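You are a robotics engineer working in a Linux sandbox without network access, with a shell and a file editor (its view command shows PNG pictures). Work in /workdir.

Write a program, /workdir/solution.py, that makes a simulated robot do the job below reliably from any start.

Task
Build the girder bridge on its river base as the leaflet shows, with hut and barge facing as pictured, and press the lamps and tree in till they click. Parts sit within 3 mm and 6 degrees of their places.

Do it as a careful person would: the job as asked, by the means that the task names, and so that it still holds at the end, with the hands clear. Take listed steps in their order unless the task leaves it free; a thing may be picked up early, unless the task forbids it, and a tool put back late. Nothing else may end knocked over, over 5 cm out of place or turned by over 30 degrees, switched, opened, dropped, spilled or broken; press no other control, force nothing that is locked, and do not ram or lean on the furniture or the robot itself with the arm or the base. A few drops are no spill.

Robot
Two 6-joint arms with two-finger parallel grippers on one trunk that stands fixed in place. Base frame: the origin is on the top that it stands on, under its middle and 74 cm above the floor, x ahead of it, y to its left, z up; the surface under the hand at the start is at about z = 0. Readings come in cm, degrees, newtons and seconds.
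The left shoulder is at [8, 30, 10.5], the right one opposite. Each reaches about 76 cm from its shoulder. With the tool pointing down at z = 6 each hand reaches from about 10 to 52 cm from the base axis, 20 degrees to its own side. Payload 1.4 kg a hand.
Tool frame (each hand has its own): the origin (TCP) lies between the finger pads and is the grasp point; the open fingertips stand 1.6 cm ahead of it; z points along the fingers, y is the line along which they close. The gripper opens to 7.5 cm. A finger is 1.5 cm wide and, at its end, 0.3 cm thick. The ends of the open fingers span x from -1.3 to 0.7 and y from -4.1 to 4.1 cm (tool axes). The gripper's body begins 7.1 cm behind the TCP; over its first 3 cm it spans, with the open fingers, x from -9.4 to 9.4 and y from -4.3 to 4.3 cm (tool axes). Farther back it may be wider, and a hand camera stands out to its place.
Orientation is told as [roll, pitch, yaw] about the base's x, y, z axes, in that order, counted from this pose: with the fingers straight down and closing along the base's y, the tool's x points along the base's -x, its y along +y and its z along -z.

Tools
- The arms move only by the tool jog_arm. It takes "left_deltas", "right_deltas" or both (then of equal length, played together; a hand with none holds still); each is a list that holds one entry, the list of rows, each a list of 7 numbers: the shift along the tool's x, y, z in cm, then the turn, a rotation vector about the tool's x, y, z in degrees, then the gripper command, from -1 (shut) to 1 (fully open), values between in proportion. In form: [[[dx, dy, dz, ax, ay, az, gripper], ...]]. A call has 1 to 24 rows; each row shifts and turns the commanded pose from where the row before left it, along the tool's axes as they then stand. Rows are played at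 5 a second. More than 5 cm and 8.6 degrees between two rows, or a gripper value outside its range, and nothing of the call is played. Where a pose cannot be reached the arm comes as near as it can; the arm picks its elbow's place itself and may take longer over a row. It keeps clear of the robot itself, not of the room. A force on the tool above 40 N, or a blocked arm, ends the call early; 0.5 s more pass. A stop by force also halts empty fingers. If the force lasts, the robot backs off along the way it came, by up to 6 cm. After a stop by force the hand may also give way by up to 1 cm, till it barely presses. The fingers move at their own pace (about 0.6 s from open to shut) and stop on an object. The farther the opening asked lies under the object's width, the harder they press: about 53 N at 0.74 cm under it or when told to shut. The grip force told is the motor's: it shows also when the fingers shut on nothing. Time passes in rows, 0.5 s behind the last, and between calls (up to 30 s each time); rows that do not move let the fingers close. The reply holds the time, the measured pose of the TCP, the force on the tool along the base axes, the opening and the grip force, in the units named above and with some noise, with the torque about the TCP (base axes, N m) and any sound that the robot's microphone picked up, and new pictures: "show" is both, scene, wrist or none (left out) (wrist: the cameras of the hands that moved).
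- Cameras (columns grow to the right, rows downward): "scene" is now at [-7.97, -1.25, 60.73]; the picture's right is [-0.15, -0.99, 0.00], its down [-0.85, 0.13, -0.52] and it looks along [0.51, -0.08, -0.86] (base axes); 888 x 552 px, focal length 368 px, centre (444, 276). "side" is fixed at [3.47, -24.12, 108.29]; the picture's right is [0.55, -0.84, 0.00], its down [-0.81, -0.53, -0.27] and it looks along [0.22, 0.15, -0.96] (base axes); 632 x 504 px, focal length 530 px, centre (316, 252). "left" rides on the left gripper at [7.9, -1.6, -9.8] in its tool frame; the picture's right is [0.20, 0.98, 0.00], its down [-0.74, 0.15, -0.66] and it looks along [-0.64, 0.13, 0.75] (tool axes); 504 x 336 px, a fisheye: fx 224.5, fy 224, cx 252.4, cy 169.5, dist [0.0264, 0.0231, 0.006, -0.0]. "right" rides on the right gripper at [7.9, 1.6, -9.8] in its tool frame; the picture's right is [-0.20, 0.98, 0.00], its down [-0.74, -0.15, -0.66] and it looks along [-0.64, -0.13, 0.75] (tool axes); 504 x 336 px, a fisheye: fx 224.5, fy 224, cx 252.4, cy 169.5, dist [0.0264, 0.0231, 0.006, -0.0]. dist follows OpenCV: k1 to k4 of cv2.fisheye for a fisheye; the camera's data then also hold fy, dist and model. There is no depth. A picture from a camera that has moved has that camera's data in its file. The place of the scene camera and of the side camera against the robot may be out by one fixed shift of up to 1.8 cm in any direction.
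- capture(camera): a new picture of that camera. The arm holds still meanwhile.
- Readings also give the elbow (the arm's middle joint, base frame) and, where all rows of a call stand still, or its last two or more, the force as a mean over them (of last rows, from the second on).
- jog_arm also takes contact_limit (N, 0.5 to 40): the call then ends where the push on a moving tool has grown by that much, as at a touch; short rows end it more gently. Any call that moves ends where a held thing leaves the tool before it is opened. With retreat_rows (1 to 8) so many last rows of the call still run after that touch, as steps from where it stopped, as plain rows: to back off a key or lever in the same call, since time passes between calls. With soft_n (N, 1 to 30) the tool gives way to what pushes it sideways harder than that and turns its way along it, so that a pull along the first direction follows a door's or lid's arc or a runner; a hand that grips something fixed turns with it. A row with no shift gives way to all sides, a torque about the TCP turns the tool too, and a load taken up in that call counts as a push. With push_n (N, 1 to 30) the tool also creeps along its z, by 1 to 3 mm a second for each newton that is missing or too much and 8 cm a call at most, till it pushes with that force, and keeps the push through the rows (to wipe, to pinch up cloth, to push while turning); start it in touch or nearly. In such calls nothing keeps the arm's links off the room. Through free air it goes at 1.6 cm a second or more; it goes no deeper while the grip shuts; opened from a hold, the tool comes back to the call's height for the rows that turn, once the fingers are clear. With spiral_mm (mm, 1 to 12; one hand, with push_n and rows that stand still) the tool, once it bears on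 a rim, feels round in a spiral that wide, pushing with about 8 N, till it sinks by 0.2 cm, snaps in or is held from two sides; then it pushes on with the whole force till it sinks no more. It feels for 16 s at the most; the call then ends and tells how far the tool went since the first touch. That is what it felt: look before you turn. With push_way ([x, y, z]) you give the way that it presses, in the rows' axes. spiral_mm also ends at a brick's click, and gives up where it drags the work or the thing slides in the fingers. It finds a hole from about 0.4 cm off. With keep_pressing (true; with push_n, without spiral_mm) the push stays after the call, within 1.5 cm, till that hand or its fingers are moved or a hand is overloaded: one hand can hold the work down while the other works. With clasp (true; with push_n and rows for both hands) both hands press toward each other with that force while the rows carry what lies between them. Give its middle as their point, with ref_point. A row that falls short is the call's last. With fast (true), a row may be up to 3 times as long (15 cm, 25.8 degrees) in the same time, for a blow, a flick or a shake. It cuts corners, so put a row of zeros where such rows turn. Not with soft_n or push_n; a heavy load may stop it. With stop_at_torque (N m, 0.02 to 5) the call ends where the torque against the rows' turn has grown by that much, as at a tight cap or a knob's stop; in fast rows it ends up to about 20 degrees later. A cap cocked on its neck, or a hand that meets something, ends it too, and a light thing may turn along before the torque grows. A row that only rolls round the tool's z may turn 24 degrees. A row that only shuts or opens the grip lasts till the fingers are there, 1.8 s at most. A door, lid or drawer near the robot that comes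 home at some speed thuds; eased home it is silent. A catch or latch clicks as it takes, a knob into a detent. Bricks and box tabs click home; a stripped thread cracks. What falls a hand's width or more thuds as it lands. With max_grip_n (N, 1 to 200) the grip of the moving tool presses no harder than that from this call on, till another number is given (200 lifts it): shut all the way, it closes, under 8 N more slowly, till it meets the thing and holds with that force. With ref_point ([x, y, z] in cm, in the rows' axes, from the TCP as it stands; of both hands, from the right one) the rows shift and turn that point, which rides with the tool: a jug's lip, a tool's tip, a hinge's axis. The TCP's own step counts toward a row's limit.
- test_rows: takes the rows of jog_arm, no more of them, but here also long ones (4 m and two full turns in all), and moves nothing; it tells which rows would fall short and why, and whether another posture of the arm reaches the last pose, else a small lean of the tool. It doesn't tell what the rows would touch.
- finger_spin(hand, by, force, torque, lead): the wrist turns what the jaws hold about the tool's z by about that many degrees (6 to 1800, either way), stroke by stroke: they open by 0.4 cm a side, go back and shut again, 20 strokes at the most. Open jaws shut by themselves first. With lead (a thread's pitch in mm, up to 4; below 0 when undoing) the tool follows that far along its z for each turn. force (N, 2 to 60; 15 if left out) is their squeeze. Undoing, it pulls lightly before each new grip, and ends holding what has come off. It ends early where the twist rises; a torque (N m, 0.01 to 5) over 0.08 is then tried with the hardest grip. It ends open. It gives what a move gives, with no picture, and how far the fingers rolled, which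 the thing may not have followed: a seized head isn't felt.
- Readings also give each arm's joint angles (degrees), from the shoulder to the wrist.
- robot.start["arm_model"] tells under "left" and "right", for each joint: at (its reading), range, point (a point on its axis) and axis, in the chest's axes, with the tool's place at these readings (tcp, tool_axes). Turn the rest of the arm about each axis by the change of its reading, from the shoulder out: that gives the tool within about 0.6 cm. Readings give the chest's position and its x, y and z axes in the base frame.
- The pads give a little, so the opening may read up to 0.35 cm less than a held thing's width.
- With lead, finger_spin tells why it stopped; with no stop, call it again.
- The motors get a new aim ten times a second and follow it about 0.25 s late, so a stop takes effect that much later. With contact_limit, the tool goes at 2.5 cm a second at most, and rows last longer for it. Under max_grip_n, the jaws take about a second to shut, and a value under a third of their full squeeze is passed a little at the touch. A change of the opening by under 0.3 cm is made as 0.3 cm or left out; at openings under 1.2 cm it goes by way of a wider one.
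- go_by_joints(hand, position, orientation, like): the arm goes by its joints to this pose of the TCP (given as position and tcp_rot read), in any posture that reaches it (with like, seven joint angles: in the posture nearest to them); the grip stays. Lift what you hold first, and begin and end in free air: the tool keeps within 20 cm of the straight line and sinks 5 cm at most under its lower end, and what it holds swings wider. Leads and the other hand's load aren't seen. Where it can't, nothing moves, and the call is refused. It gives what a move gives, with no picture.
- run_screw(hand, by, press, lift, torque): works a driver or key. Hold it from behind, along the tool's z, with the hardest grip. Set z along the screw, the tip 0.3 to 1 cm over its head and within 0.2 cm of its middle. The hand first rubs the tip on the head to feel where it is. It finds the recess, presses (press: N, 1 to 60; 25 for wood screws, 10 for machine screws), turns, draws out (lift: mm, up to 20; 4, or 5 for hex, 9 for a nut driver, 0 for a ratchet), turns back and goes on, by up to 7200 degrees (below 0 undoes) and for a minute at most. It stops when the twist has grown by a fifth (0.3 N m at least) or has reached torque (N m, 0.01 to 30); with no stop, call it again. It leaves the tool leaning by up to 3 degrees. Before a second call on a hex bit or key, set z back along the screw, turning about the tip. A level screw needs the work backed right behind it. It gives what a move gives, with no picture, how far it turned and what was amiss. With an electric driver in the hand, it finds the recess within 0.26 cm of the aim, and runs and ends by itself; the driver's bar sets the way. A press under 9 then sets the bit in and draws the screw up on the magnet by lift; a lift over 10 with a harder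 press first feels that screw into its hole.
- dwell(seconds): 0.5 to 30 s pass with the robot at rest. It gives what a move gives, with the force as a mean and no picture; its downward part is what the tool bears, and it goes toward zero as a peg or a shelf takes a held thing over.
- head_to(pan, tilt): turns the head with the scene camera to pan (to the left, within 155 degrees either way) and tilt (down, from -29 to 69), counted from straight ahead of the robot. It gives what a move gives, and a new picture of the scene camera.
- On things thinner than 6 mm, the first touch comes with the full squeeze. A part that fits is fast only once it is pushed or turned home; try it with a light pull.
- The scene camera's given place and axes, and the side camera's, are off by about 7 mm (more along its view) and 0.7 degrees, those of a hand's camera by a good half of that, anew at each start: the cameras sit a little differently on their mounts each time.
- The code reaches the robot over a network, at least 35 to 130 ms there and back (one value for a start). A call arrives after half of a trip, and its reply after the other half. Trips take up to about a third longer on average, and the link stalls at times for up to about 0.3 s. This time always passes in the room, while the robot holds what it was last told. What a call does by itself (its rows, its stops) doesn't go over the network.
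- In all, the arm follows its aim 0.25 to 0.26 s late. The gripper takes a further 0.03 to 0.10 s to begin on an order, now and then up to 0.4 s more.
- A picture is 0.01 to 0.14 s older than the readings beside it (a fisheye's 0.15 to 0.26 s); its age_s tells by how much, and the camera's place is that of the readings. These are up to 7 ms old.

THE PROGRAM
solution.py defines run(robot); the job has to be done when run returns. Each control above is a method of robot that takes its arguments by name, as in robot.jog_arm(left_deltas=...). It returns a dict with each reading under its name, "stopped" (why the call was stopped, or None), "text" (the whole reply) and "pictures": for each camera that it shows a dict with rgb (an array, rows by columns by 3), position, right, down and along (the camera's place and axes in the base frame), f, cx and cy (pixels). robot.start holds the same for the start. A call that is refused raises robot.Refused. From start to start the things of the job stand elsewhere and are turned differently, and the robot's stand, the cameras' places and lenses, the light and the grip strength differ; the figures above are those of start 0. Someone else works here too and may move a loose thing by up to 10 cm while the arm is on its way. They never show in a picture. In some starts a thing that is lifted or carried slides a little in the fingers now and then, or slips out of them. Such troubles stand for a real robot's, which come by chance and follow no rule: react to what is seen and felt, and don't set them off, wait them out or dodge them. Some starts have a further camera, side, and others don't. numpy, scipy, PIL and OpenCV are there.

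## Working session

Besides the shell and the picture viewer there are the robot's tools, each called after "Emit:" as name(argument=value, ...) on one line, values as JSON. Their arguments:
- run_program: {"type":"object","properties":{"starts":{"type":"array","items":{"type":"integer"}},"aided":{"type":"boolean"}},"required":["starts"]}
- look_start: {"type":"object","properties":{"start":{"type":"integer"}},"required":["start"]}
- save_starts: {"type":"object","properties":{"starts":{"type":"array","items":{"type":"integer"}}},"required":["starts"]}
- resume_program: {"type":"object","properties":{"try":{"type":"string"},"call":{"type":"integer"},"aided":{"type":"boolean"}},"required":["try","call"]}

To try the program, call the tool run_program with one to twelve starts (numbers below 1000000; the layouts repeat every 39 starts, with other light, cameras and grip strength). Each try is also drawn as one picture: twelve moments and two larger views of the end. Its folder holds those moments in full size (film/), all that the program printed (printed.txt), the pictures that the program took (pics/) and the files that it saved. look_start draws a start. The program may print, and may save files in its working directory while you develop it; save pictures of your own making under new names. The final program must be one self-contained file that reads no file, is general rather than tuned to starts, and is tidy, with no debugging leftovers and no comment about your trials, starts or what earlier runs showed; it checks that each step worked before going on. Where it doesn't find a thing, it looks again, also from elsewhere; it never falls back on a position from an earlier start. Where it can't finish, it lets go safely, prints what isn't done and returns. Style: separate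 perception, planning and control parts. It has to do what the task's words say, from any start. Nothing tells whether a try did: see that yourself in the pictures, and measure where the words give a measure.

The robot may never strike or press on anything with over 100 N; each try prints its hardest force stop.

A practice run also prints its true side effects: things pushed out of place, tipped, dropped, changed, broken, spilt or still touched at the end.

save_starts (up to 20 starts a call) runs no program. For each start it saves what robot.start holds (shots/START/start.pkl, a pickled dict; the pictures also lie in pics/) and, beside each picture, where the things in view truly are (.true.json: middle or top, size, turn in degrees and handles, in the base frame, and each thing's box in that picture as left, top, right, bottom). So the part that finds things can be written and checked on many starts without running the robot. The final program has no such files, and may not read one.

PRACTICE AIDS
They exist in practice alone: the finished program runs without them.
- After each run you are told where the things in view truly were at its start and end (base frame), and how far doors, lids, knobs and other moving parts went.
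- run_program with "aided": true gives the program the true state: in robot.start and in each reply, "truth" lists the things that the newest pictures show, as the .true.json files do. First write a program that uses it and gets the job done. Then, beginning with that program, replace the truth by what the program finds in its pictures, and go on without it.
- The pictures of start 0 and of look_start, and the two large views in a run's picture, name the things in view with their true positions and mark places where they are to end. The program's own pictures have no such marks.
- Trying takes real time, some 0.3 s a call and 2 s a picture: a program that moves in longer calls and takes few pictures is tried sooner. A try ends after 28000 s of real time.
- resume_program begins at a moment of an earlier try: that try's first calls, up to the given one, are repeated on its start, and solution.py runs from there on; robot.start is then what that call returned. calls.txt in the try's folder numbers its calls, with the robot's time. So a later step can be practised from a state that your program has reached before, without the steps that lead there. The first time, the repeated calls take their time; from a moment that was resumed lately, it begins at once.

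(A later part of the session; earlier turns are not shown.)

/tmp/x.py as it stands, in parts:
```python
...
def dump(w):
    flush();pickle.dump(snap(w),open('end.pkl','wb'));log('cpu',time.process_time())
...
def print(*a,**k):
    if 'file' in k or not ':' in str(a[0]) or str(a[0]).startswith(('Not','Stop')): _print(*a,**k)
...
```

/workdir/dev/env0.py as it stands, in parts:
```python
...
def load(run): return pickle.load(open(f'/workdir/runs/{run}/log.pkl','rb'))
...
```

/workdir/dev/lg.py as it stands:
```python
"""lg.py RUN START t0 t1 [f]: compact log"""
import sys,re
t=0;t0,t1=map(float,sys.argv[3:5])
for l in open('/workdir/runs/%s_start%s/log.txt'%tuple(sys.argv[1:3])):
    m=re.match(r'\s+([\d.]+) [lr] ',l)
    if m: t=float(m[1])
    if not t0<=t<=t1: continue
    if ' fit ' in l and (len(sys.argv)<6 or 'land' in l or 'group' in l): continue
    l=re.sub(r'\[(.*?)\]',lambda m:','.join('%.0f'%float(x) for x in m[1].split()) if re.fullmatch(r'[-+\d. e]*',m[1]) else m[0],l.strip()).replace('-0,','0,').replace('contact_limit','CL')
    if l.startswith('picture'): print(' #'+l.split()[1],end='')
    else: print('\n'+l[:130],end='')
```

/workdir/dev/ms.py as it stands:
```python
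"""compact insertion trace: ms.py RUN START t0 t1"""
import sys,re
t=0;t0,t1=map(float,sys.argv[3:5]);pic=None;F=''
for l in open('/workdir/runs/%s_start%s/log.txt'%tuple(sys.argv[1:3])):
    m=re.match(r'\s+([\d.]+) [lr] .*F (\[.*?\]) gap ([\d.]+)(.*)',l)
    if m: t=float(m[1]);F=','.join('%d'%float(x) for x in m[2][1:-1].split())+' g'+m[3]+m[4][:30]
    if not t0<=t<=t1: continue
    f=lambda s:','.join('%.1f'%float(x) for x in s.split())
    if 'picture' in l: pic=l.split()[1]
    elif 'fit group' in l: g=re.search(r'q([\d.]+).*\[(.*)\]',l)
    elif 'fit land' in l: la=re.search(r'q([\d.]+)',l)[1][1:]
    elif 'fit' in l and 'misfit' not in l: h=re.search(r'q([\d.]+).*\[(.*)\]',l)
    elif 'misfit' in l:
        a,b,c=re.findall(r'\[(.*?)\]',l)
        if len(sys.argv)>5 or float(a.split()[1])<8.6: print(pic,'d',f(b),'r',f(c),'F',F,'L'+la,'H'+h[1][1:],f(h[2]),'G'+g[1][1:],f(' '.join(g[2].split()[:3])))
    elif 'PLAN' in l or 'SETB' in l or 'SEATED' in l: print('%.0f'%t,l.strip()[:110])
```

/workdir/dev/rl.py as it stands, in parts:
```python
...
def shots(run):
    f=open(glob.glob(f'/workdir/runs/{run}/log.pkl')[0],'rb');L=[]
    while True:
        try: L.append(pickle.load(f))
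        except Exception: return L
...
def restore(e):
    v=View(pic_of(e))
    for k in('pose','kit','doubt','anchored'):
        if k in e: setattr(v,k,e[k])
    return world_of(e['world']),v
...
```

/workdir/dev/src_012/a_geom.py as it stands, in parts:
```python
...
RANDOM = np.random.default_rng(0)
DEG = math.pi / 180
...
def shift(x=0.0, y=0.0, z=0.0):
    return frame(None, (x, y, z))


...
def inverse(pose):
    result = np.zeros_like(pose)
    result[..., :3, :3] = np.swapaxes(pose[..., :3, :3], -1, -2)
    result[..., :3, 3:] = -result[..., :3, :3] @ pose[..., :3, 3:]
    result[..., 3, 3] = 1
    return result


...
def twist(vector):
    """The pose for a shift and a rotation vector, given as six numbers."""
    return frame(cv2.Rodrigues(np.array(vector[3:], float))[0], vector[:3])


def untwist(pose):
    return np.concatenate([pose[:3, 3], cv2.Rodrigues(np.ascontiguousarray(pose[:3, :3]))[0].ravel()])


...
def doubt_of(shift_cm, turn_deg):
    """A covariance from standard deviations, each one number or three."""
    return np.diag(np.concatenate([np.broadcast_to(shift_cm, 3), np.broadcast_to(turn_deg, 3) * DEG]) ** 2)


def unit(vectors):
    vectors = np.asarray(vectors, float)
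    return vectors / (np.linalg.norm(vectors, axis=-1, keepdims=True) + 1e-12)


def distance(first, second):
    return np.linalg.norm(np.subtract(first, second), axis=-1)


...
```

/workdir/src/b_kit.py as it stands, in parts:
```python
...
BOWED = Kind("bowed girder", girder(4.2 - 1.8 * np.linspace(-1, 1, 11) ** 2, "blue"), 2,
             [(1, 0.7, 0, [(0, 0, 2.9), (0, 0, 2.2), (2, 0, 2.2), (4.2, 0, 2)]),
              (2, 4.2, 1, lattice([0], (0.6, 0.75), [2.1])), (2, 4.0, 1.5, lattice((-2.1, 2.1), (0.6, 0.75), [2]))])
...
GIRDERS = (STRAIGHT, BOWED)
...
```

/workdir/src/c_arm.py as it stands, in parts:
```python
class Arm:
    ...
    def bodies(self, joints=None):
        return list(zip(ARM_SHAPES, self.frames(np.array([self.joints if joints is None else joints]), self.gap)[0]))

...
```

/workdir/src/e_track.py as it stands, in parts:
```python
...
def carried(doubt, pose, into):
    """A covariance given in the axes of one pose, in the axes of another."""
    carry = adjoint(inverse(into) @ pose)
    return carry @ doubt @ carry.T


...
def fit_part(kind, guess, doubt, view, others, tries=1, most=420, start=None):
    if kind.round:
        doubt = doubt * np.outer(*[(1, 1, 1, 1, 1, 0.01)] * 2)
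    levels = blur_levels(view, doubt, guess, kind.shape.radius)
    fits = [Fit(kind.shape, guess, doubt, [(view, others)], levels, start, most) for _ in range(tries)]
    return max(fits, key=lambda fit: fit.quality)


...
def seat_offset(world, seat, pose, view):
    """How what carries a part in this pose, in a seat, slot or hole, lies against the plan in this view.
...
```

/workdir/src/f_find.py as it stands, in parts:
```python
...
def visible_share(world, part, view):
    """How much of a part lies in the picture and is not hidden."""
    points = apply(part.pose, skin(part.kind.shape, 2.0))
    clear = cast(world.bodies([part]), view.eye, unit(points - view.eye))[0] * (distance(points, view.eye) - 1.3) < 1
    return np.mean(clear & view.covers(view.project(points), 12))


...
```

View /workdir/v/a.png

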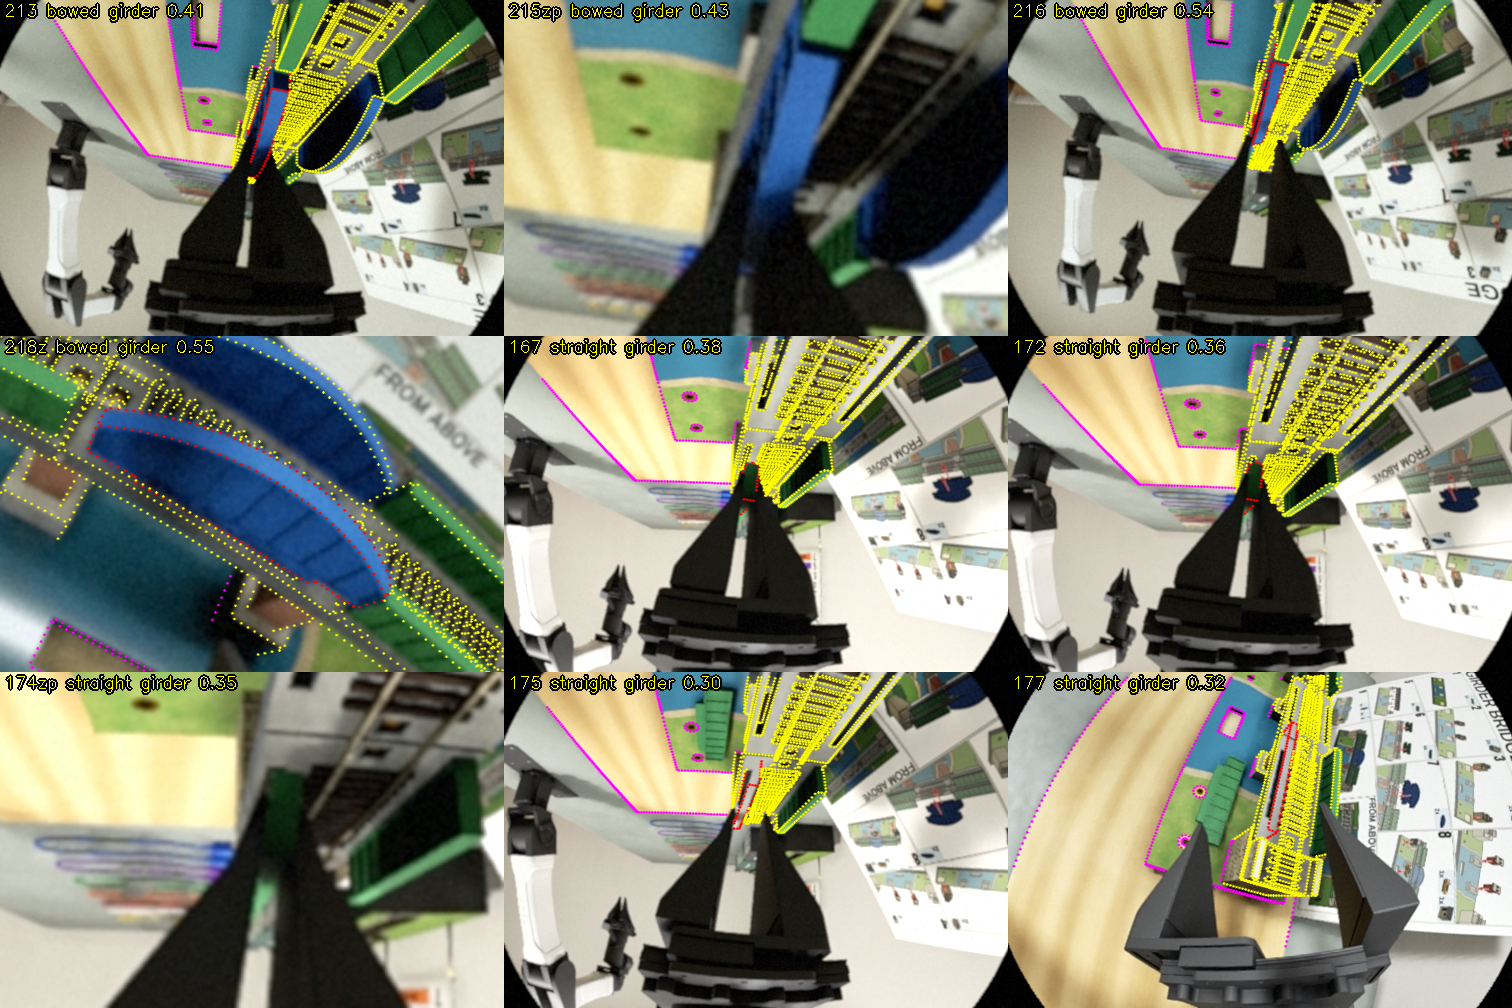

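```bash
cd /workdir/dev && python ms.py 016 185 967 1040 | cut -c1-140|head -8; python ms.py 016 176 1137 1240 | cut -c1-140 | tail -9;  python ms.py 016 192 1549 1644 | cut -c1-140| tail -8; sed -n '/^def appraise/,/^def /p' ../src/f_find.py; sed -n '/^def girder/,/^def /p' ../src/b_kit.py | head -14; sed -n '/def levelled/,/^def /p' ../src/b_kit.py | head -32
```

```text
172 d 0.1,-1.8,7.3 r 0.2,-0.9,0.1 F 1,4,14 g1.47 L.54 H.38 1.9,0.5,0.3,1.1,-2.2,-0.9 G.48 0.2,0.0,-0.0
175 d 0.3,-0.8,7.7 r 0.4,-1.8,1.0 F -1,3,15 g1.47 L.52 H.40 1.1,0.2,0.5,0.5,-2.0,-0.6 G.46 0.1,-0.0,0.0
228 d 1.7,1.3,2.4 r 0.4,0.2,0.2 F -4,2,27 g2.11 L.30 H.53 0.4,0.5,0.4,2.8,0.1,0.3 G.24 0.8,-0.1,-0.6
1207 UNSEATED barge
1214 UNSEATED barge
1217 UNSEATED barge
1234 UNSEATED barge
1234 SETBACK the barge does not rest where it was put
1240 PLAN barge barge [-5.6 -0.1  4.2] t1 4.3 r(t11 w2.2) r(t10 w2.2) t=1240
239 d 0.6,0.5,-0.6 r 0.6,0.5,0.1 F 1,1,3 g2.09 L.52 H.40 0.9,0.1,0.1,0.2,-0.5,-0.8 G.50 0.1,-0.0,0.1
1622 UNSEATED barge
1628 UNSEATED barge
1632 UNSEATED barge
1640 UNSEATED barge
1640 SETBACK the barge does not rest where it was put
1644 PLAN barge barge [-4.2 -0.3  3.4] t7 7.7 r(t29 w1.7) r(t35 w1.7) t=1644
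def appraise(world, part, view):
    """Weighs all that a doubtful part may be, by this close view and the earlier ones, and takes the likeliest.

    Gives how far that is to be trusted, and by what factor it beats anything else.
    """
    part.views.append(view)
    kinds = world.missing()
    phantoms = [other for other in world.doubtful()
                if other.clarity < 0.4 or distance(other.centre[:2], part.centre[:2]) < 3]
    patches = [Patch.around(world, seen, part.centre, phantoms) for seen in part.views]
    guesses = [(kind, slot) for kind in kinds for slot in slots_for(kind)
               if distance(slot[:2, 3], part.centre[:2]) < 3.5 and world.vacant(slot, [part])]
    guesses += [(part.kind, part.pose)] * (part.kind in kinds)
    sightings = identify(patches[-1], kinds) + [Sighting(patches[-1], *guess) for guess in guesses]
    if not sightings:
        return 0.0, 1.0
    first = max(sightings, key=lambda sighting: sighting.score)
    sightings.append(Sighting(patches[-1], first.kind, first.kind.reversed(first.pose)))
    rivals = []
    for sighting in sorted(sightings, key=lambda sighting: -sighting.score):
        if not any(sighting.agrees_with(rival[0]) for rival in rivals):
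            rivals.append([sighting] + [Sighting(patch, sighting.kind, sighting.pose) for patch in patches[:-1]])
    scores = np.array([[sighting.score for sighting in rival] for rival in rivals]).sum(axis=1)
    best = rivals[scores.argmax()]
    clearest = max(best, key=lambda sighting: sighting.trust)
    part.kind, part.pose = clearest.kind, clearest.pose
    return np.mean([sighting.trust for sighting in best]), scores.max() / max(0.1, *np.sort(scores)[:-1], 0)


def audit(world, view):
def girder(heights, paint):
    outline = [(-5.2, SOCKET), (5.2, SOCKET), *zip(np.linspace(-5.2, 5.2, len(heights)), heights)]
    return Shape([plinth(7, 0.4, SOCKET, paint), Solid([(x, y, z) for x, z in outline for y in (-0.35, 0.35)], paint)])


class Kind:
    """A sort of part, in a frame with the origin under the middle of its foot.

    turns is the number of turns about z that leave it the same. Each grip is the axis along which the fingers
    close, the width between them, a cost, and the points where the middle of the fingertips may be. other_looks
    are the same shape in other paints.
    """

    def __init__(self, name, shape, turns, grips, depth=SOCKET, lift=2.0, other_looks=()):
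    def levelled(self, pose):
        """The same pose, but a round part that lies is spun about its axis until its y is level."""
        lying = self.round and pose[2, 2] < 0.9
        return pose @ turn(2, math.atan2(pose[2, 1], pose[2, 0])) if lying else pose

    def settled(self, pose):
        """The pose in which it comes to rest if it is lowered on to the ground, tipping over any step."""
        middle = apply(pose, self.mass_centre)
        points = apply(pose, self.shape.edges[:, :1] + np.diff(self.shape.edges, axis=1) * np.linspace(0, 1, 25)[:, None])
        points = points.reshape(-1, 3) - middle
        points = points[points[:, 2] < points[:, 2].min() + 0.8]
        tips = np.array([twist([0, 0, 0, size * math.cos(way), size * math.sin(way), 0])
                         for size in (0.4 * DEG, 2 * DEG) for way in np.arange(24) * 15 * DEG] + [np.eye(4)])
        tipped = shift(*middle)
        on_level_ground = np.ptp(ground_height(*apply(tipped, points).T[:2])) == 0
        for _ in range(30):
            trials = shift(*middle) @ tips[-1 if on_level_ground else 0:] @ frame(tipped[:3, :3])
            x, y, z = apply(trials, points).T
            rises = (ground_height(x, y) - z).max(axis=0)
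            tipped = trials[rises.argmin()]
            if rises.min() > rises[-1] - 1e-4:
                break
        return shift(z=rises.min()) @ tipped @ shift(*-middle) @ pose

    def reversed(self, pose):
        """The pose with back and front exchanged."""
        return pose @ shift(*2 * self.shape.centre[:2]) @ turn(2, math.pi)

    def nearest_twin(self, pose, other):
        """Of the poses that look the same as the first, the one that is turned most like the other."""
        if self.round:
            relative = inverse(pose) @ other
```

```bash
cd /workdir/dev && python ms.py 016 185 967 1040 all| cut -c1-140|head -9; python lg.py 016 176 1195 1236 f| grep "barge\|#";python lg.py 016 192 1610 1642 f| grep "barge\|#"; python lg.py 016 188 1183 1260 | grep "APPR\|FOUND"; python rl.py 16_185:171,172z,172zp 16_176:228,230z,232z 16_192:239,241z,243z
```

```text
169 d 1.3,-2.2,12.9 r -0.2,-1.8,-0.2 F 0,0,1 g1.47 L.55 H.34 1.8,0.6,1.2,1.7,-4.1,-0.9 G.52 -0.1,-0.0,0.1
170 d -1.1,0.0,13.0 r -0.5,-0.7,0.6 F 0,0,1 g1.47 L.50 H.35 0.9,-0.1,0.5,-0.4,-2.3,-0.1 G.50 -0.2,-0.0,0.1
171 d -0.7,0.2,11.4 r 0.3,0.0,-0.2 F 0,0,0 g1.47 L.51 H.35 1.0,0.6,0.3,1.3,-2.1,-0.7 G.50 -0.2,-0.1,0.0
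172 d 0.1,-1.8,7.3 r 0.2,-0.9,0.1 F 1,4,14 g1.47 L.54 H.38 1.9,0.5,0.3,1.1,-2.2,-0.9 G.48 0.2,0.0,-0.0
173 d 0.6,-1.6,13.2 r 0.5,0.2,-0.5 F 0,0,1 g1.47 L.49 H.35 1.5,0.4,0.6,1.2,-2.7,-1.0 G.47 -0.1,-0.0,0.1
174 d 0.0,-1.0,11.1 r -0.3,1.0,-0.1 F 0,0,1 g1.47 L.49 H.36 1.4,0.4,0.4,1.1,-2.3,-0.9 G.49 -0.8,0.0,0.3
175 d 0.3,-0.8,7.7 r 0.4,-1.8,1.0 F -1,3,15 g1.47 L.52 H.40 1.1,0.2,0.5,0.5,-2.0,-0.6 G.46 0.1,-0.0,0.0
176 d 0.5,1.1,12.7 r 0.2,1.0,-0.2 F -1,0,1 g1.47 L.47 H.37 0.7,0.3,0.3,0.8,-1.7,-0.7 G.44 0.2,-0.0,0.0
177 d -0.4,-1.1,10.8 r -0.3,0.1,-0.4 F 0,-1,1 g1.47 L.51 H.37 1.1,0.4,0.4,1.1,-2.0,-0.9 G.51 -0.3,-0.0,0.1
1206.8 l 5 miss -1,-2,-2 F -4,4,-1 gap 3.11 #229
fit barge q0.25 n190/0.26 3,10,3,4,3,-0
fit barge q0.19 n209/0.20 0,9,0,0,-2,-1
UNSEATED barge
1213.8 l 0 miss  F 0,2,-0 gap 7.51 #230
fit barge q0.65 n216/0.65 -3,-11,7,0,1,-0
fit barge q0.65 n213/0.65 -3,-11,7,0,1,0
UNSEATED barge
1217.0 l 9 fast miss 0,1,-1 F 0,-3,-0 gap 7.51 #231
fit barge q0.59 n172/0.59 -3,-9,6,2,-1,-1
fit barge q0.59 n171/0.59 -3,-9,6,2,-1,-1
UNSEATED barge
1234.2 r 0 miss  F 1,0,-0 gap 7.47 #232
fit barge q0.21 n110/0.21 -1,0,1,-4,0,0
fit barge q0.21 n109/0.21 -2,0,1,-4,0,0
UNSEATED barge
SETBACK the barge does not rest where it was put #233
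1611.3 r 8 fast miss -1,0,0 F 0,0,1 gap 2.09 #237
fit barge q0.39 n201/0.42 0,0,0,-1,0,0
fit barge q0.38 n201/0.42 1,0,0,-1,0,0
fit barge q0.38 n201/0.42 1,0,0,-1,0,0
fit barge q0.39 n202/0.43 1,-1,0,-1,0,0
fit barge q0.39 n202/0.43 1,-1,0,-1,0,0
1614.9 r 11 miss 0,0,-0 F 0,0,1 gap 2.09 #238
fit barge q0.37 n201/0.41 1,0,0,0,0,-0
fit barge q0.37 n201/0.42 1,0,0,0,-1,-0
fit barge q0.37 n201/0.42 1,0,0,0,-1,-0
fit barge q0.38 n202/0.42 1,0,0,0,-1,-1
fit barge q0.38 n201/0.43 1,0,0,0,-1,-1
fit barge q0.38 n202/0.42 1,0,0,0,-1,-0
fit barge q0.38 n202/0.42 1,0,0,0,-1,-0
fit barge q0.38 n202/0.42 1,0,0,0,-1,-0
fit barge q0.38 n202/0.42 1,0,0,0,-1,-0
fit barge q0.38 n202/0.43 1,0,0,0,-1,-1
fit barge q0.38 n202/0.43 1,0,0,0,-1,-1
fit barge q0.38 n202/0.43 1,0,0,0,-1,-1
fit barge q0.39 n202/0.43 1,0,0,0,-1,-1
fit barge q0.38 n202/0.43 1,0,0,0,-1,-1
1617.8 r 6 miss 0,0,0 F 1,1,3 gap 2.09 #239
fit barge q0.40 n165/0.46 0,0,0,0,0,-1
fit barge q0.40 n165/0.46 1,0,0,0,0,-1
fit barge q0.40 n165/0.46 1,0,0,0,0,-1
fit barge q0.40 n163/0.46 1,0,0,0,0,-1
fit barge q0.40 n163/0.46 1,0,0,0,0,-1
1621.5 r 4 miss 0,0,-2 F 0,0,-2 gap 3.08 #240
fit barge q0.47 n215/0.48 0,-1,1,-9,1,0
fit barge q0.47 n214/0.47 0,-1,1,-9,1,0
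UNSEATED barge
1628.0 r 0 miss  F -1,-1,-0 gap 7.49 #241
fit barge q0.57 n176/0.58 0,1,1,-7,0,-1
fit barge q0.57 n176/0.58 0,1,1,-7,0,-1
UNSEATED barge
1631.9 r 12 fast miss -1,-1,-1 F 1,1,0 gap 7.49 #242
fit barge q0.55 n154/0.56 1,0,1,-9,0,0
fit barge q0.47 n173/0.48 1,0,1,-7,0,-0
UNSEATED barge
1639.8 r 11 fast miss 0,0,-1 F -1,1,2 gap 7.49 #243
fit barge q0.58 n159/0.58 -1,2,1,-6,1,0
fit barge q0.58 n159/0.58 -1,2,1,-6,1,0
UNSEATED barge
SETBACK the barge does not rest where it was put #244
APPRAISE 1 bow -> bowed girder 1,0,11 t3 trust 0.00 lead 0.00
FOUND bowed girder -1,-11,5 t1 q0.31
APPRAISE 1 bow -> bowed girder -1,-11,5 t3 trust 0.06 lead 0.17
```

View /workdir/v/a.png

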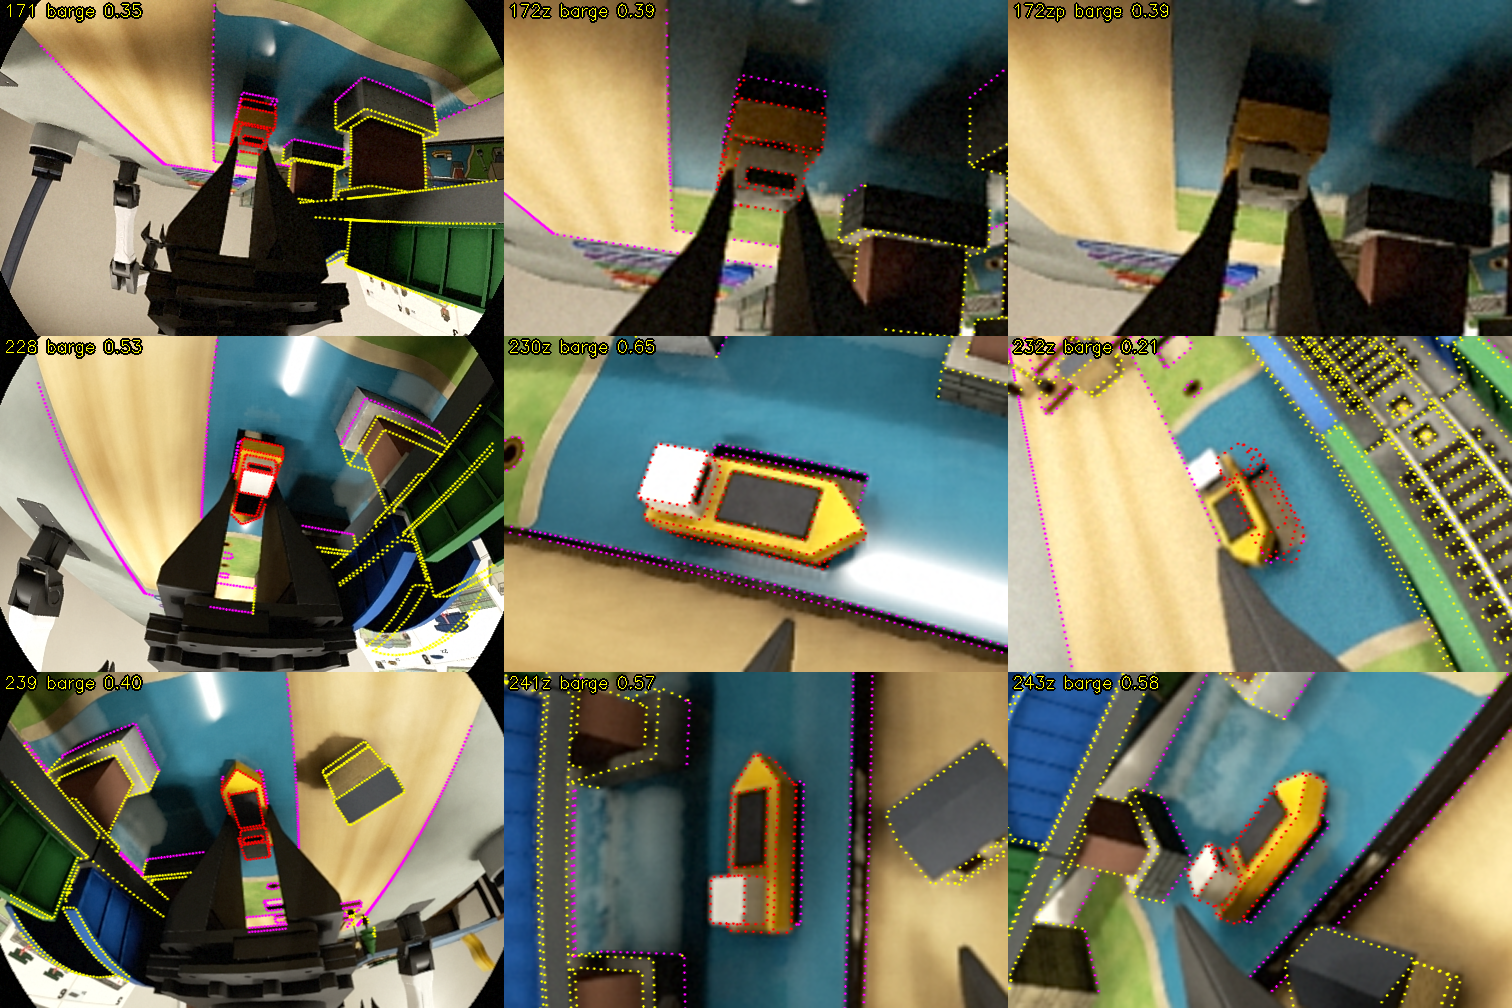

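```bash
cd /workdir/dev; sed -n '/^class Sighting/,/^def identify/p' ../src/f_find.py; sed -n '/^class Seat/,/^FINGER_SEC/p' ../src/b_kit.py | head -36; sed -n '60,80p' ../src/c_world.py
```

```text
class Sighting:
    """A guess at a resting part, fitted to a picture. trust is how true it looks, score how much it explains."""

    def __init__(self, patch, kind, guess, freedom=1.0):
        doubt = carried(doubt_of((0.35, 0.35, 0.15), (3.5, 3.5, 6)), shift(*apply(guess, kind.shape.centre)), guess)
        fit = fit_part(kind, guess, doubt * freedom ** 2, patch.view, patch.bodies, most=160)
        amount, likeness = max(patch.likeness(look, fit.pose) for look in kind.looks)
        self.kind, self.pose, self.quality = kind, fit.pose, fit.quality
        on_table = np.all(np.abs(apply(fit.pose, kind.mass_centre) - TABLE.centre)[:2] < (TABLE.high - TABLE.centre)[:2])
        self.trust = fit.quality ** 0.65 * max(likeness, 0) ** 0.35 * min(fit.support / 16, 1) * on_table
        usualness = 1 if guess[2, 2] > 0.8 else 0.92 if guess[2, 2] > -0.8 else 0.8
        self.score = amount * self.trust * fit.support ** 0.2 * usualness
        if kind is HUT:
            self.score *= door_agreement(patch, fit.pose)

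    def agrees_with(self, other):
        return self.kind is other.kind and angle_between(self.kind.nearest_twin(self.pose, other.pose), other.pose) < 30 * DEG


def identify(patch, kinds):
class Seat:
    """A place in the finished model: the leaflet's step, what goes there, where, and the seats that carry it."""

    def __init__(self, step, kind, name, place, yaw_deg, hosts=()):
        self.step, self.kind, self.hosts = step, kind, hosts
        self.name, self.pose = f"{name} {kind.name}".strip(), shift(*place) @ turn(2, yaw_deg * DEG)


def leaflet_seats():
    """The hut's door faces the front, and the barge's bow points to the right."""
    floor, sides = BASE_TOP - SOCKET, (("left", 1), ("right", -1))
    footings = [Seat(2, FOOTING, name, (BRIDGE_X, side * PIER_Y, floor), 90) for name, side in sides]
    abutments = [Seat(3, ABUTMENT, name, (BRIDGE_X, side * ABUTMENT_Y, floor), -90 * side) for name, side in sides]
    piers = [Seat(4, PIER, name, (BRIDGE_X, side * PIER_Y, floor + 1.8), 90, [host])
             for (name, side), host in zip(sides, footings)]
    bearers = [abutments[0], *piers, abutments[1]]
    seats = footings + abutments + piers
    for number, name in enumerate(("left", "middle", "right")):
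        y = (1 - number) * SPAN
        deck = Seat(5, DECK, name, (BRIDGE_X, y, floor + 6.8), 90, bearers[number:number + 2])
        step, kind = (7, BOWED) if name == "middle" else (6, STRAIGHT)
        seats += [deck] + [Seat(step, kind, f"{edge} {name}", (BRIDGE_X + x, y, floor + 7), 90, [deck])
                           for edge, x in (("rear", SLOT_Y), ("front", -SLOT_Y))]
    seats += [Seat(8, BARGE, "", (FRONT_X, 0, floor), -90), Seat(8, HUT, "", (FRONT_X, HUT_Y, floor), -90)]
    seats += [Seat(9, LAMP, name, (*hole, BASE_TOP - PIN), 0) for (name, _), hole in zip(sides, LAMP_HOLES)]
    return sorted(seats + [Seat(9, TREE, "", (*TREE_HOLE, BASE_TOP - PIN), 0)], key=lambda seat: seat.step)


SEATS = leaflet_seats()

# Sections through a finger from its tip back: z, x of its rear edge, and its inner and outer face beyond the gap.
FINGER_SECTIONS = np.array([(1.55, -0.45, 0.01, 0.27), (0.5, -1.46, 0.01, 0.48), (-1, -2.83, 0.08, 0.73),
    def loose(self, kind=None):
        return [part for part in self.parts if part.sure and part.seat is None and kind in (None, part.kind)]

    def doubtful(self):
        return [part for part in self.parts if not part.sure]

    def seated(self, seat):
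        return next((part for part in self.parts if part.seat is seat), None)

    def holder(self, part):
        return next((arm for arm in self.arms if arm.load is part), None)

    def vacant(self, slot, but_for=()):
        return all(distance(part.pose[:3, 3], slot[:3, 3]) > 1.8 for part in self.parts if part not in but_for)

    def missing(self, besides=()):
        """The kinds of which the bridge needs more than the sure parts and some others."""
        found = [part.kind for part in self.parts if part.sure or part in besides]
        return [kind for kind in KINDS if found.count(kind) < sum(seat.kind is kind for seat in SEATS)]
```

```bash
cd /workdir/dev && sed -n '/^class Patch/,/^def door_agreement/p' ../src/f_find.py; sed -n '/^def plinth/,/^def /p' ../src/b_kit.py | head -8; python lg.py 016 188 1183 1200 | grep "#"
```

```text
class Patch:
    """How a picture differs from the bare bench, on the rays through a grid of points.

    Only rays that end on plainly coloured ground count; weight is zero for the others.
    """

    SCALE, PLAY = 3.5, 10

    def __init__(self, world, view, points, without=()):
        bodies, pixels = world.bodies(without), view.project(points)
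        self.view, self.points, self.bodies = view, points, bodies
        _, owner, paint, normal = cast(bodies, view.eye, unit(points - view.eye).reshape(-1, 3))
        ground = np.array([shape in (TABLE, BOARD, BASE, RACKS) for shape, _ in bodies] + [False])[owner]
        paint = np.where(ground & (normal[:, 2] > 0.9), paint, 0).reshape(points.shape[:2]).astype(np.uint8)
        even = cv2.morphologyEx(paint, cv2.MORPH_GRADIENT, np.ones((3, 3))) == 0
        self.weight = (even & (paint > 0) & view.covers(pixels)).astype(np.float32)
        spacing = np.median(np.linalg.norm(np.diff(pixels, axis=1), axis=2))
        excess = tones(view.sample(pixels, 0.35 * spacing))
        for number in np.unique(paint[self.weight > 0]):
            nominal = tones(COLOURS[number, 0])
            excess[paint == number] -= np.median([*excess[(paint == number) & (self.weight > 0)], *[nominal] * 9], axis=0)
        self.excess = detail(excess * self.weight[..., None]) * self.weight[..., None]
        self.ground = COLOURS[np.where(paint > 0, paint, PAINT["table"]), 0]

    @classmethod
    def around(cls, world, view, spot, without=()):
        steps = np.arange(-44, 45) / cls.SCALE
        return cls(world, view, apply(facing(view.eye, spot), grid(steps, steps, 0)), without)

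    def likeness(self, shape, pose):
        """How much of what the patch shows a shape in this pose accounts for, and how closely (up to 1)."""
        image = portrait(shape, pose, self.view.eye, self.points)
        wanted, outline = pattern(image, self.ground), cv2.dilate(image[..., 3], np.ones((7, 7)))
        size = math.sqrt(np.vdot(np.sum(wanted ** 2, axis=2), 0.6 * self.weight + 0.4) + 1)
        amount = np.vdot(wanted, self.excess) / size
        seen = np.vdot(np.sum(self.excess ** 2, axis=2), outline)
        return amount, amount / math.sqrt(max(seen, 0.3 * size ** 2))

    def guesses(self, kind, count):
        """The likeliest poses of a kind of part near the middle of the patch: score, kind, turn, point on the ray."""
        middle = len(self.points) // 2
        sight = self.points[middle, middle] - self.view.eye
        elevation = round(math.asin(-unit(sight)[2]) / DEG / 10) * 10 * DEG
        poses, images = gallery(kind, elevation, 27 if np.linalg.norm(sight) < 50 else 75)
        ground = self.ground[middle - 8:middle + 9, middle - 8:middle + 9].mean(axis=(0, 1))
        wanted = unit([pattern(image.astype(np.float32), ground).ravel() for image in images]).astype(np.float32)
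        stride = 2 if kind.shape.radius > 5 else 1
        half = images.shape[1] // 2 + stride * self.PLAY
        crop = self.excess[middle - half:middle + half + 1, middle - half:middle + half + 1]
        windows = np.lib.stride_tricks.sliding_window_view(crop, (*images.shape[1:3], 3))[::stride, ::stride]
        scores = wanted @ windows.reshape(-1, wanted.shape[1]).T
        rows, columns = middle + stride * (np.array(np.unravel_index(scores.argmax(axis=1), windows.shape[:2])) - self.PLAY)
        return [(scores[n].max(), kind, turn(2, math.atan2(sight[1], sight[0])) @ poses[n], self.points[rows[n], columns[n]])
                for n in distinct(kind, poses, np.argsort(-scores.max(axis=1))[:30])[:count]]


def distinct(kind, poses, order):
    """Those of the numbered poses that are not turned much like one that comes before them."""
    ranked = poses[order]
    alike = angle_between((ranked[:, None] @ kind.symmetries)[:, None], ranked[:, None]).min(axis=2) < 20 * DEG
    return order[~np.tril(alike, -1).any(axis=1)]


def facing(eye, spot):
    """A frame at the spot that looks away from the eye, with x down and y level."""
    sight = unit(spot - eye)
    return shift(*spot) @ turn(2, math.atan2(sight[1], sight[0])) @ turn(1, math.acos(sight[2]))


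def portrait(shape, pose, eye, points):
    """A part's colour, times the share of each pixel that it covers, and that share."""
    fine = cv2.resize(points, None, fx=2, fy=2)
    _, owner, paint, normal = cast([(shape, pose)], eye, unit(fine - eye).reshape(-1, 3))
    image = np.column_stack([shade(paint, normal[:, 2]), np.ones(len(paint))]) * (owner == 0)[:, None]
    return cv2.resize(image.reshape(*fine.shape[:2], 4).astype(np.float32), points.shape[1::-1])


def pattern(image, ground):
    """What a portrait would add to a patch with this ground."""
    return detail(tones(image[..., :3] + (1 - image[..., 3:]) * ground) - tones(ground))


@functools.lru_cache(50)
def gallery(kind, elevation, remoteness):
    """Portraits of a kind of part in all its resting poses, seen along x from above."""
    half = int(kind.shape.radius * Patch.SCALE) + 3
    steps, eye = np.arange(-half, half + 1) / Patch.SCALE, apply(turn(1, elevation), (-remoteness, 0, 0))
    points, poses = apply(facing(eye, np.zeros(3)), grid(steps, steps, 0)), []
    for rest in kind.rests:
        turns = len(kind.symmetries) if abs(rest[2, 2]) > 0.99 else 1
        poses += list(turn(2, np.arange(0, 360 / turns, 15) * DEG) @ frame(rest[:3, :3]) @ shift(*-kind.shape.centre))
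    images = [portrait(look, pose, eye, points) for look in kind.looks for pose in poses]
    return np.array(poses * len(kind.looks)), np.array(images, np.float16)


def landed(kind, pose, eye, point):
    """The resting pose of a part that is turned like this and whose centre lies on the ray through a point."""
    for height in (BASE_TOP, BOARD_TOP, 0):
        rise = height + apply(pose, kind.shape.centre)[2] - apply(pose, kind.shape.points)[:, 2].min()
        centre = eye + (point - eye) * (rise - eye[2]) / (point[2] - eye[2])
        if ground_height(*centre[:2]) >= height:
            break
    pose = kind.settled(shift(*centre - apply(pose, kind.shape.centre)) @ pose)
    centre = apply(pose, kind.shape.centre)
    return shift(*eye + (point - eye) * (centre[2] - eye[2]) / (point[2] - eye[2]) - centre) @ pose


def odd_spots(world, view, tried):
    """Places, the most striking first, where the picture shows something that is neither known nor tried."""
    rows, columns = np.arange(TABLE.low[0] + 2, TABLE.high[0] - 1, 0.4), np.arange(CABLES_Y - 10, TABLE.high[1], 0.4)
    patch = Patch(world, view, grid(rows, columns, 1.5))
    oddness = np.minimum(np.linalg.norm(patch.excess, axis=2), 0.4) ** 2
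    for spot in tried:
        oddness[distance(patch.points, spot) < 2.4] = 0
    strength = cv2.GaussianBlur(oddness, (0, 0), 4.5)
    peaks = (strength == cv2.dilate(strength, np.ones((11, 11)))) & (strength > 0.008)
    return patch.points[peaks][np.argsort(-strength[peaks])]


def door_agreement(patch, pose):
1183.3 l 9 fast miss -2,1,-1 F -3,0,-0 gap 7.49 #219
SETBACK the bowed girder does not rest where it was put #220
1190.6 l 10 fast miss -1,0,-1 F 4,0,1 gap 7.49 #221
1196.0 l 21 fast miss 4,1,-4 F 0,-2,-2 gap 7.49 #222
```

```bash
cd /workdir/dev && cat > t90.py <<'EOF'
"""how well does a side view tell a seated girder's pose against its deck"""
from rl import *
np.set_printoptions(precision=2,suppress=True,linewidth=200)
R=[]
for d in sorted(glob.glob('/workdir/runs/01[56]_start*'))[int(sys.argv[1])::2]:
    L=shots(d.split('/')[-1])
    for i in range(len(L)-8,len(L)):
        if not L[i]['hand']: continue
        w,v=restore(L[i])
        for p in w.parts:
            if p.kind not in GIRDERS or not p.seat: continue
            s=unit(v.eye-p.centre);r=distance(v.eye,p.centre)
            if s[0]>-.4 or r>40 or visible_share(w,p,v)<.5: continue
            T=seat_offset(w,p.seat,p.seat.pose,v)@p.seat.pose
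            g=T@twist(RANDOM.normal(0,1,6)*[.25,0,.25,0,3*DEG,0])
            f=fit_part(p.kind,g,carried(doubt_of((.35,.04,.35),(.6,6,.6)),g@shift(z=2.2),g),v,w.bodies([p]),3)
            R.append([r,s[0],f.lit_quality,f.support,*untwist(inverse(T)@f.pose)/[.1,.1,.1,DEG,DEG,DEG],p.kind is BOWED,'front' in p.seat.name,s[1]])
pickle.dump(R,open('wit%s.pkl'%sys.argv[1],'wb'))
EOF
export OMP_NUM_THREADS=1; time (python t90.py 0 & python t90.py 1; wait); python - <<'EOF'
import pickle,numpy as np
np.set_printoptions(precision=2,suppress=True,linewidth=200)
R=np.array(pickle.load(open('wit0.pkl','rb'))+pickle.load(open('wit1.pkl','rb')));print(len(R),'q',np.percentile(R[:,2],[0,5,50]))
for n,s in (('near',R[:,0]<23),('mid',(R[:,0]>=23)&(R[:,0]<30)),('far',R[:,0]>=30),('frontal',abs(R[:,12])<.3),('oblique',abs(R[:,12])>=.3),('bowed',R[:,10]>0),('rear',R[:,11]==0)):
    a=R[s][:,[4,6,8]];print(n,s.sum(),'mean',a.mean(0),'std',a.std(0),'max',abs(a).max(0))
EOF
```

```text
191 q [0.34 0.46 0.6 ]
near 144 mean [-0.29  0.01  0.14] std [1.4  0.76 0.63] max [7.74 5.84 4.06]
mid 33 mean [-0.03 -0.27  0.29] std [1.67 0.38 0.72] max [8.57 1.03 3.09]
far 14 mean [-0.34 -0.28  0.1 ] std [2.27 0.78 0.89] max [5.18 2.22 1.66]
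frontal 93 mean [-0.25  0.01  0.06] std [1.28 0.71 0.5 ] max [7.74 5.84 1.66]
oblique 98 mean [-0.25 -0.13  0.26] std [1.74 0.73 0.78] max [8.57 4.34 4.06]
bowed 77 mean [-0.25 -0.04  0.14] std [0.61 0.46 0.83] max [1.72 2.12 4.06]
rear 106 mean [-0.03 -0.18  0.06] std [1.53 0.41 0.65] max [8.57 2.12 4.06]
real	0m31.066s
user	0m49.142s
sys	0m2.210s
```

```bash
cd /workdir; ls; wc -l src/*.py; cat dev/mk.sh; ls runs | tail -30
```

```text
dev
log.pkl
log.txt
pics
runs
shots
solution.py
src
src_bak015
start0
surv.py
v
   254 src/a_geom.py
   281 src/b_kit.py
   171 src/c_arm.py
    78 src/c_world.py
   219 src/d_view.py
   187 src/e_track.py
   256 src/f_find.py
   554 src/g_plan.py
   152 src/h_rig.py
   125 src/i_survey.py
   200 src/j_hand.py
   152 src/k_build.py
  2629 total
#!/bin/bash
cd /workdir; python - src/*.py "$@" <<'P'
import sys,ast
s='\n\n\n'.join(open(f).read().strip('\n') for f in sys.argv[1:])+'\n';ast.parse(s);open('solution.py','w').write(s)
P
wc -l solution.py
014_start139
014_start141
014_start142
014_start144
014_start145
014_start147
015_start157
015_start160
015_start164
015_start168
015_start171
015_start172
015_start175
015_start179
015_start182
015_start189
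015_start190
015_start191
016_start176
016_start185
016_start187
016_start188
016_start192
016_start193
016_start194
016_start200
016_start209
016_start213
016_start228
016_start230
```

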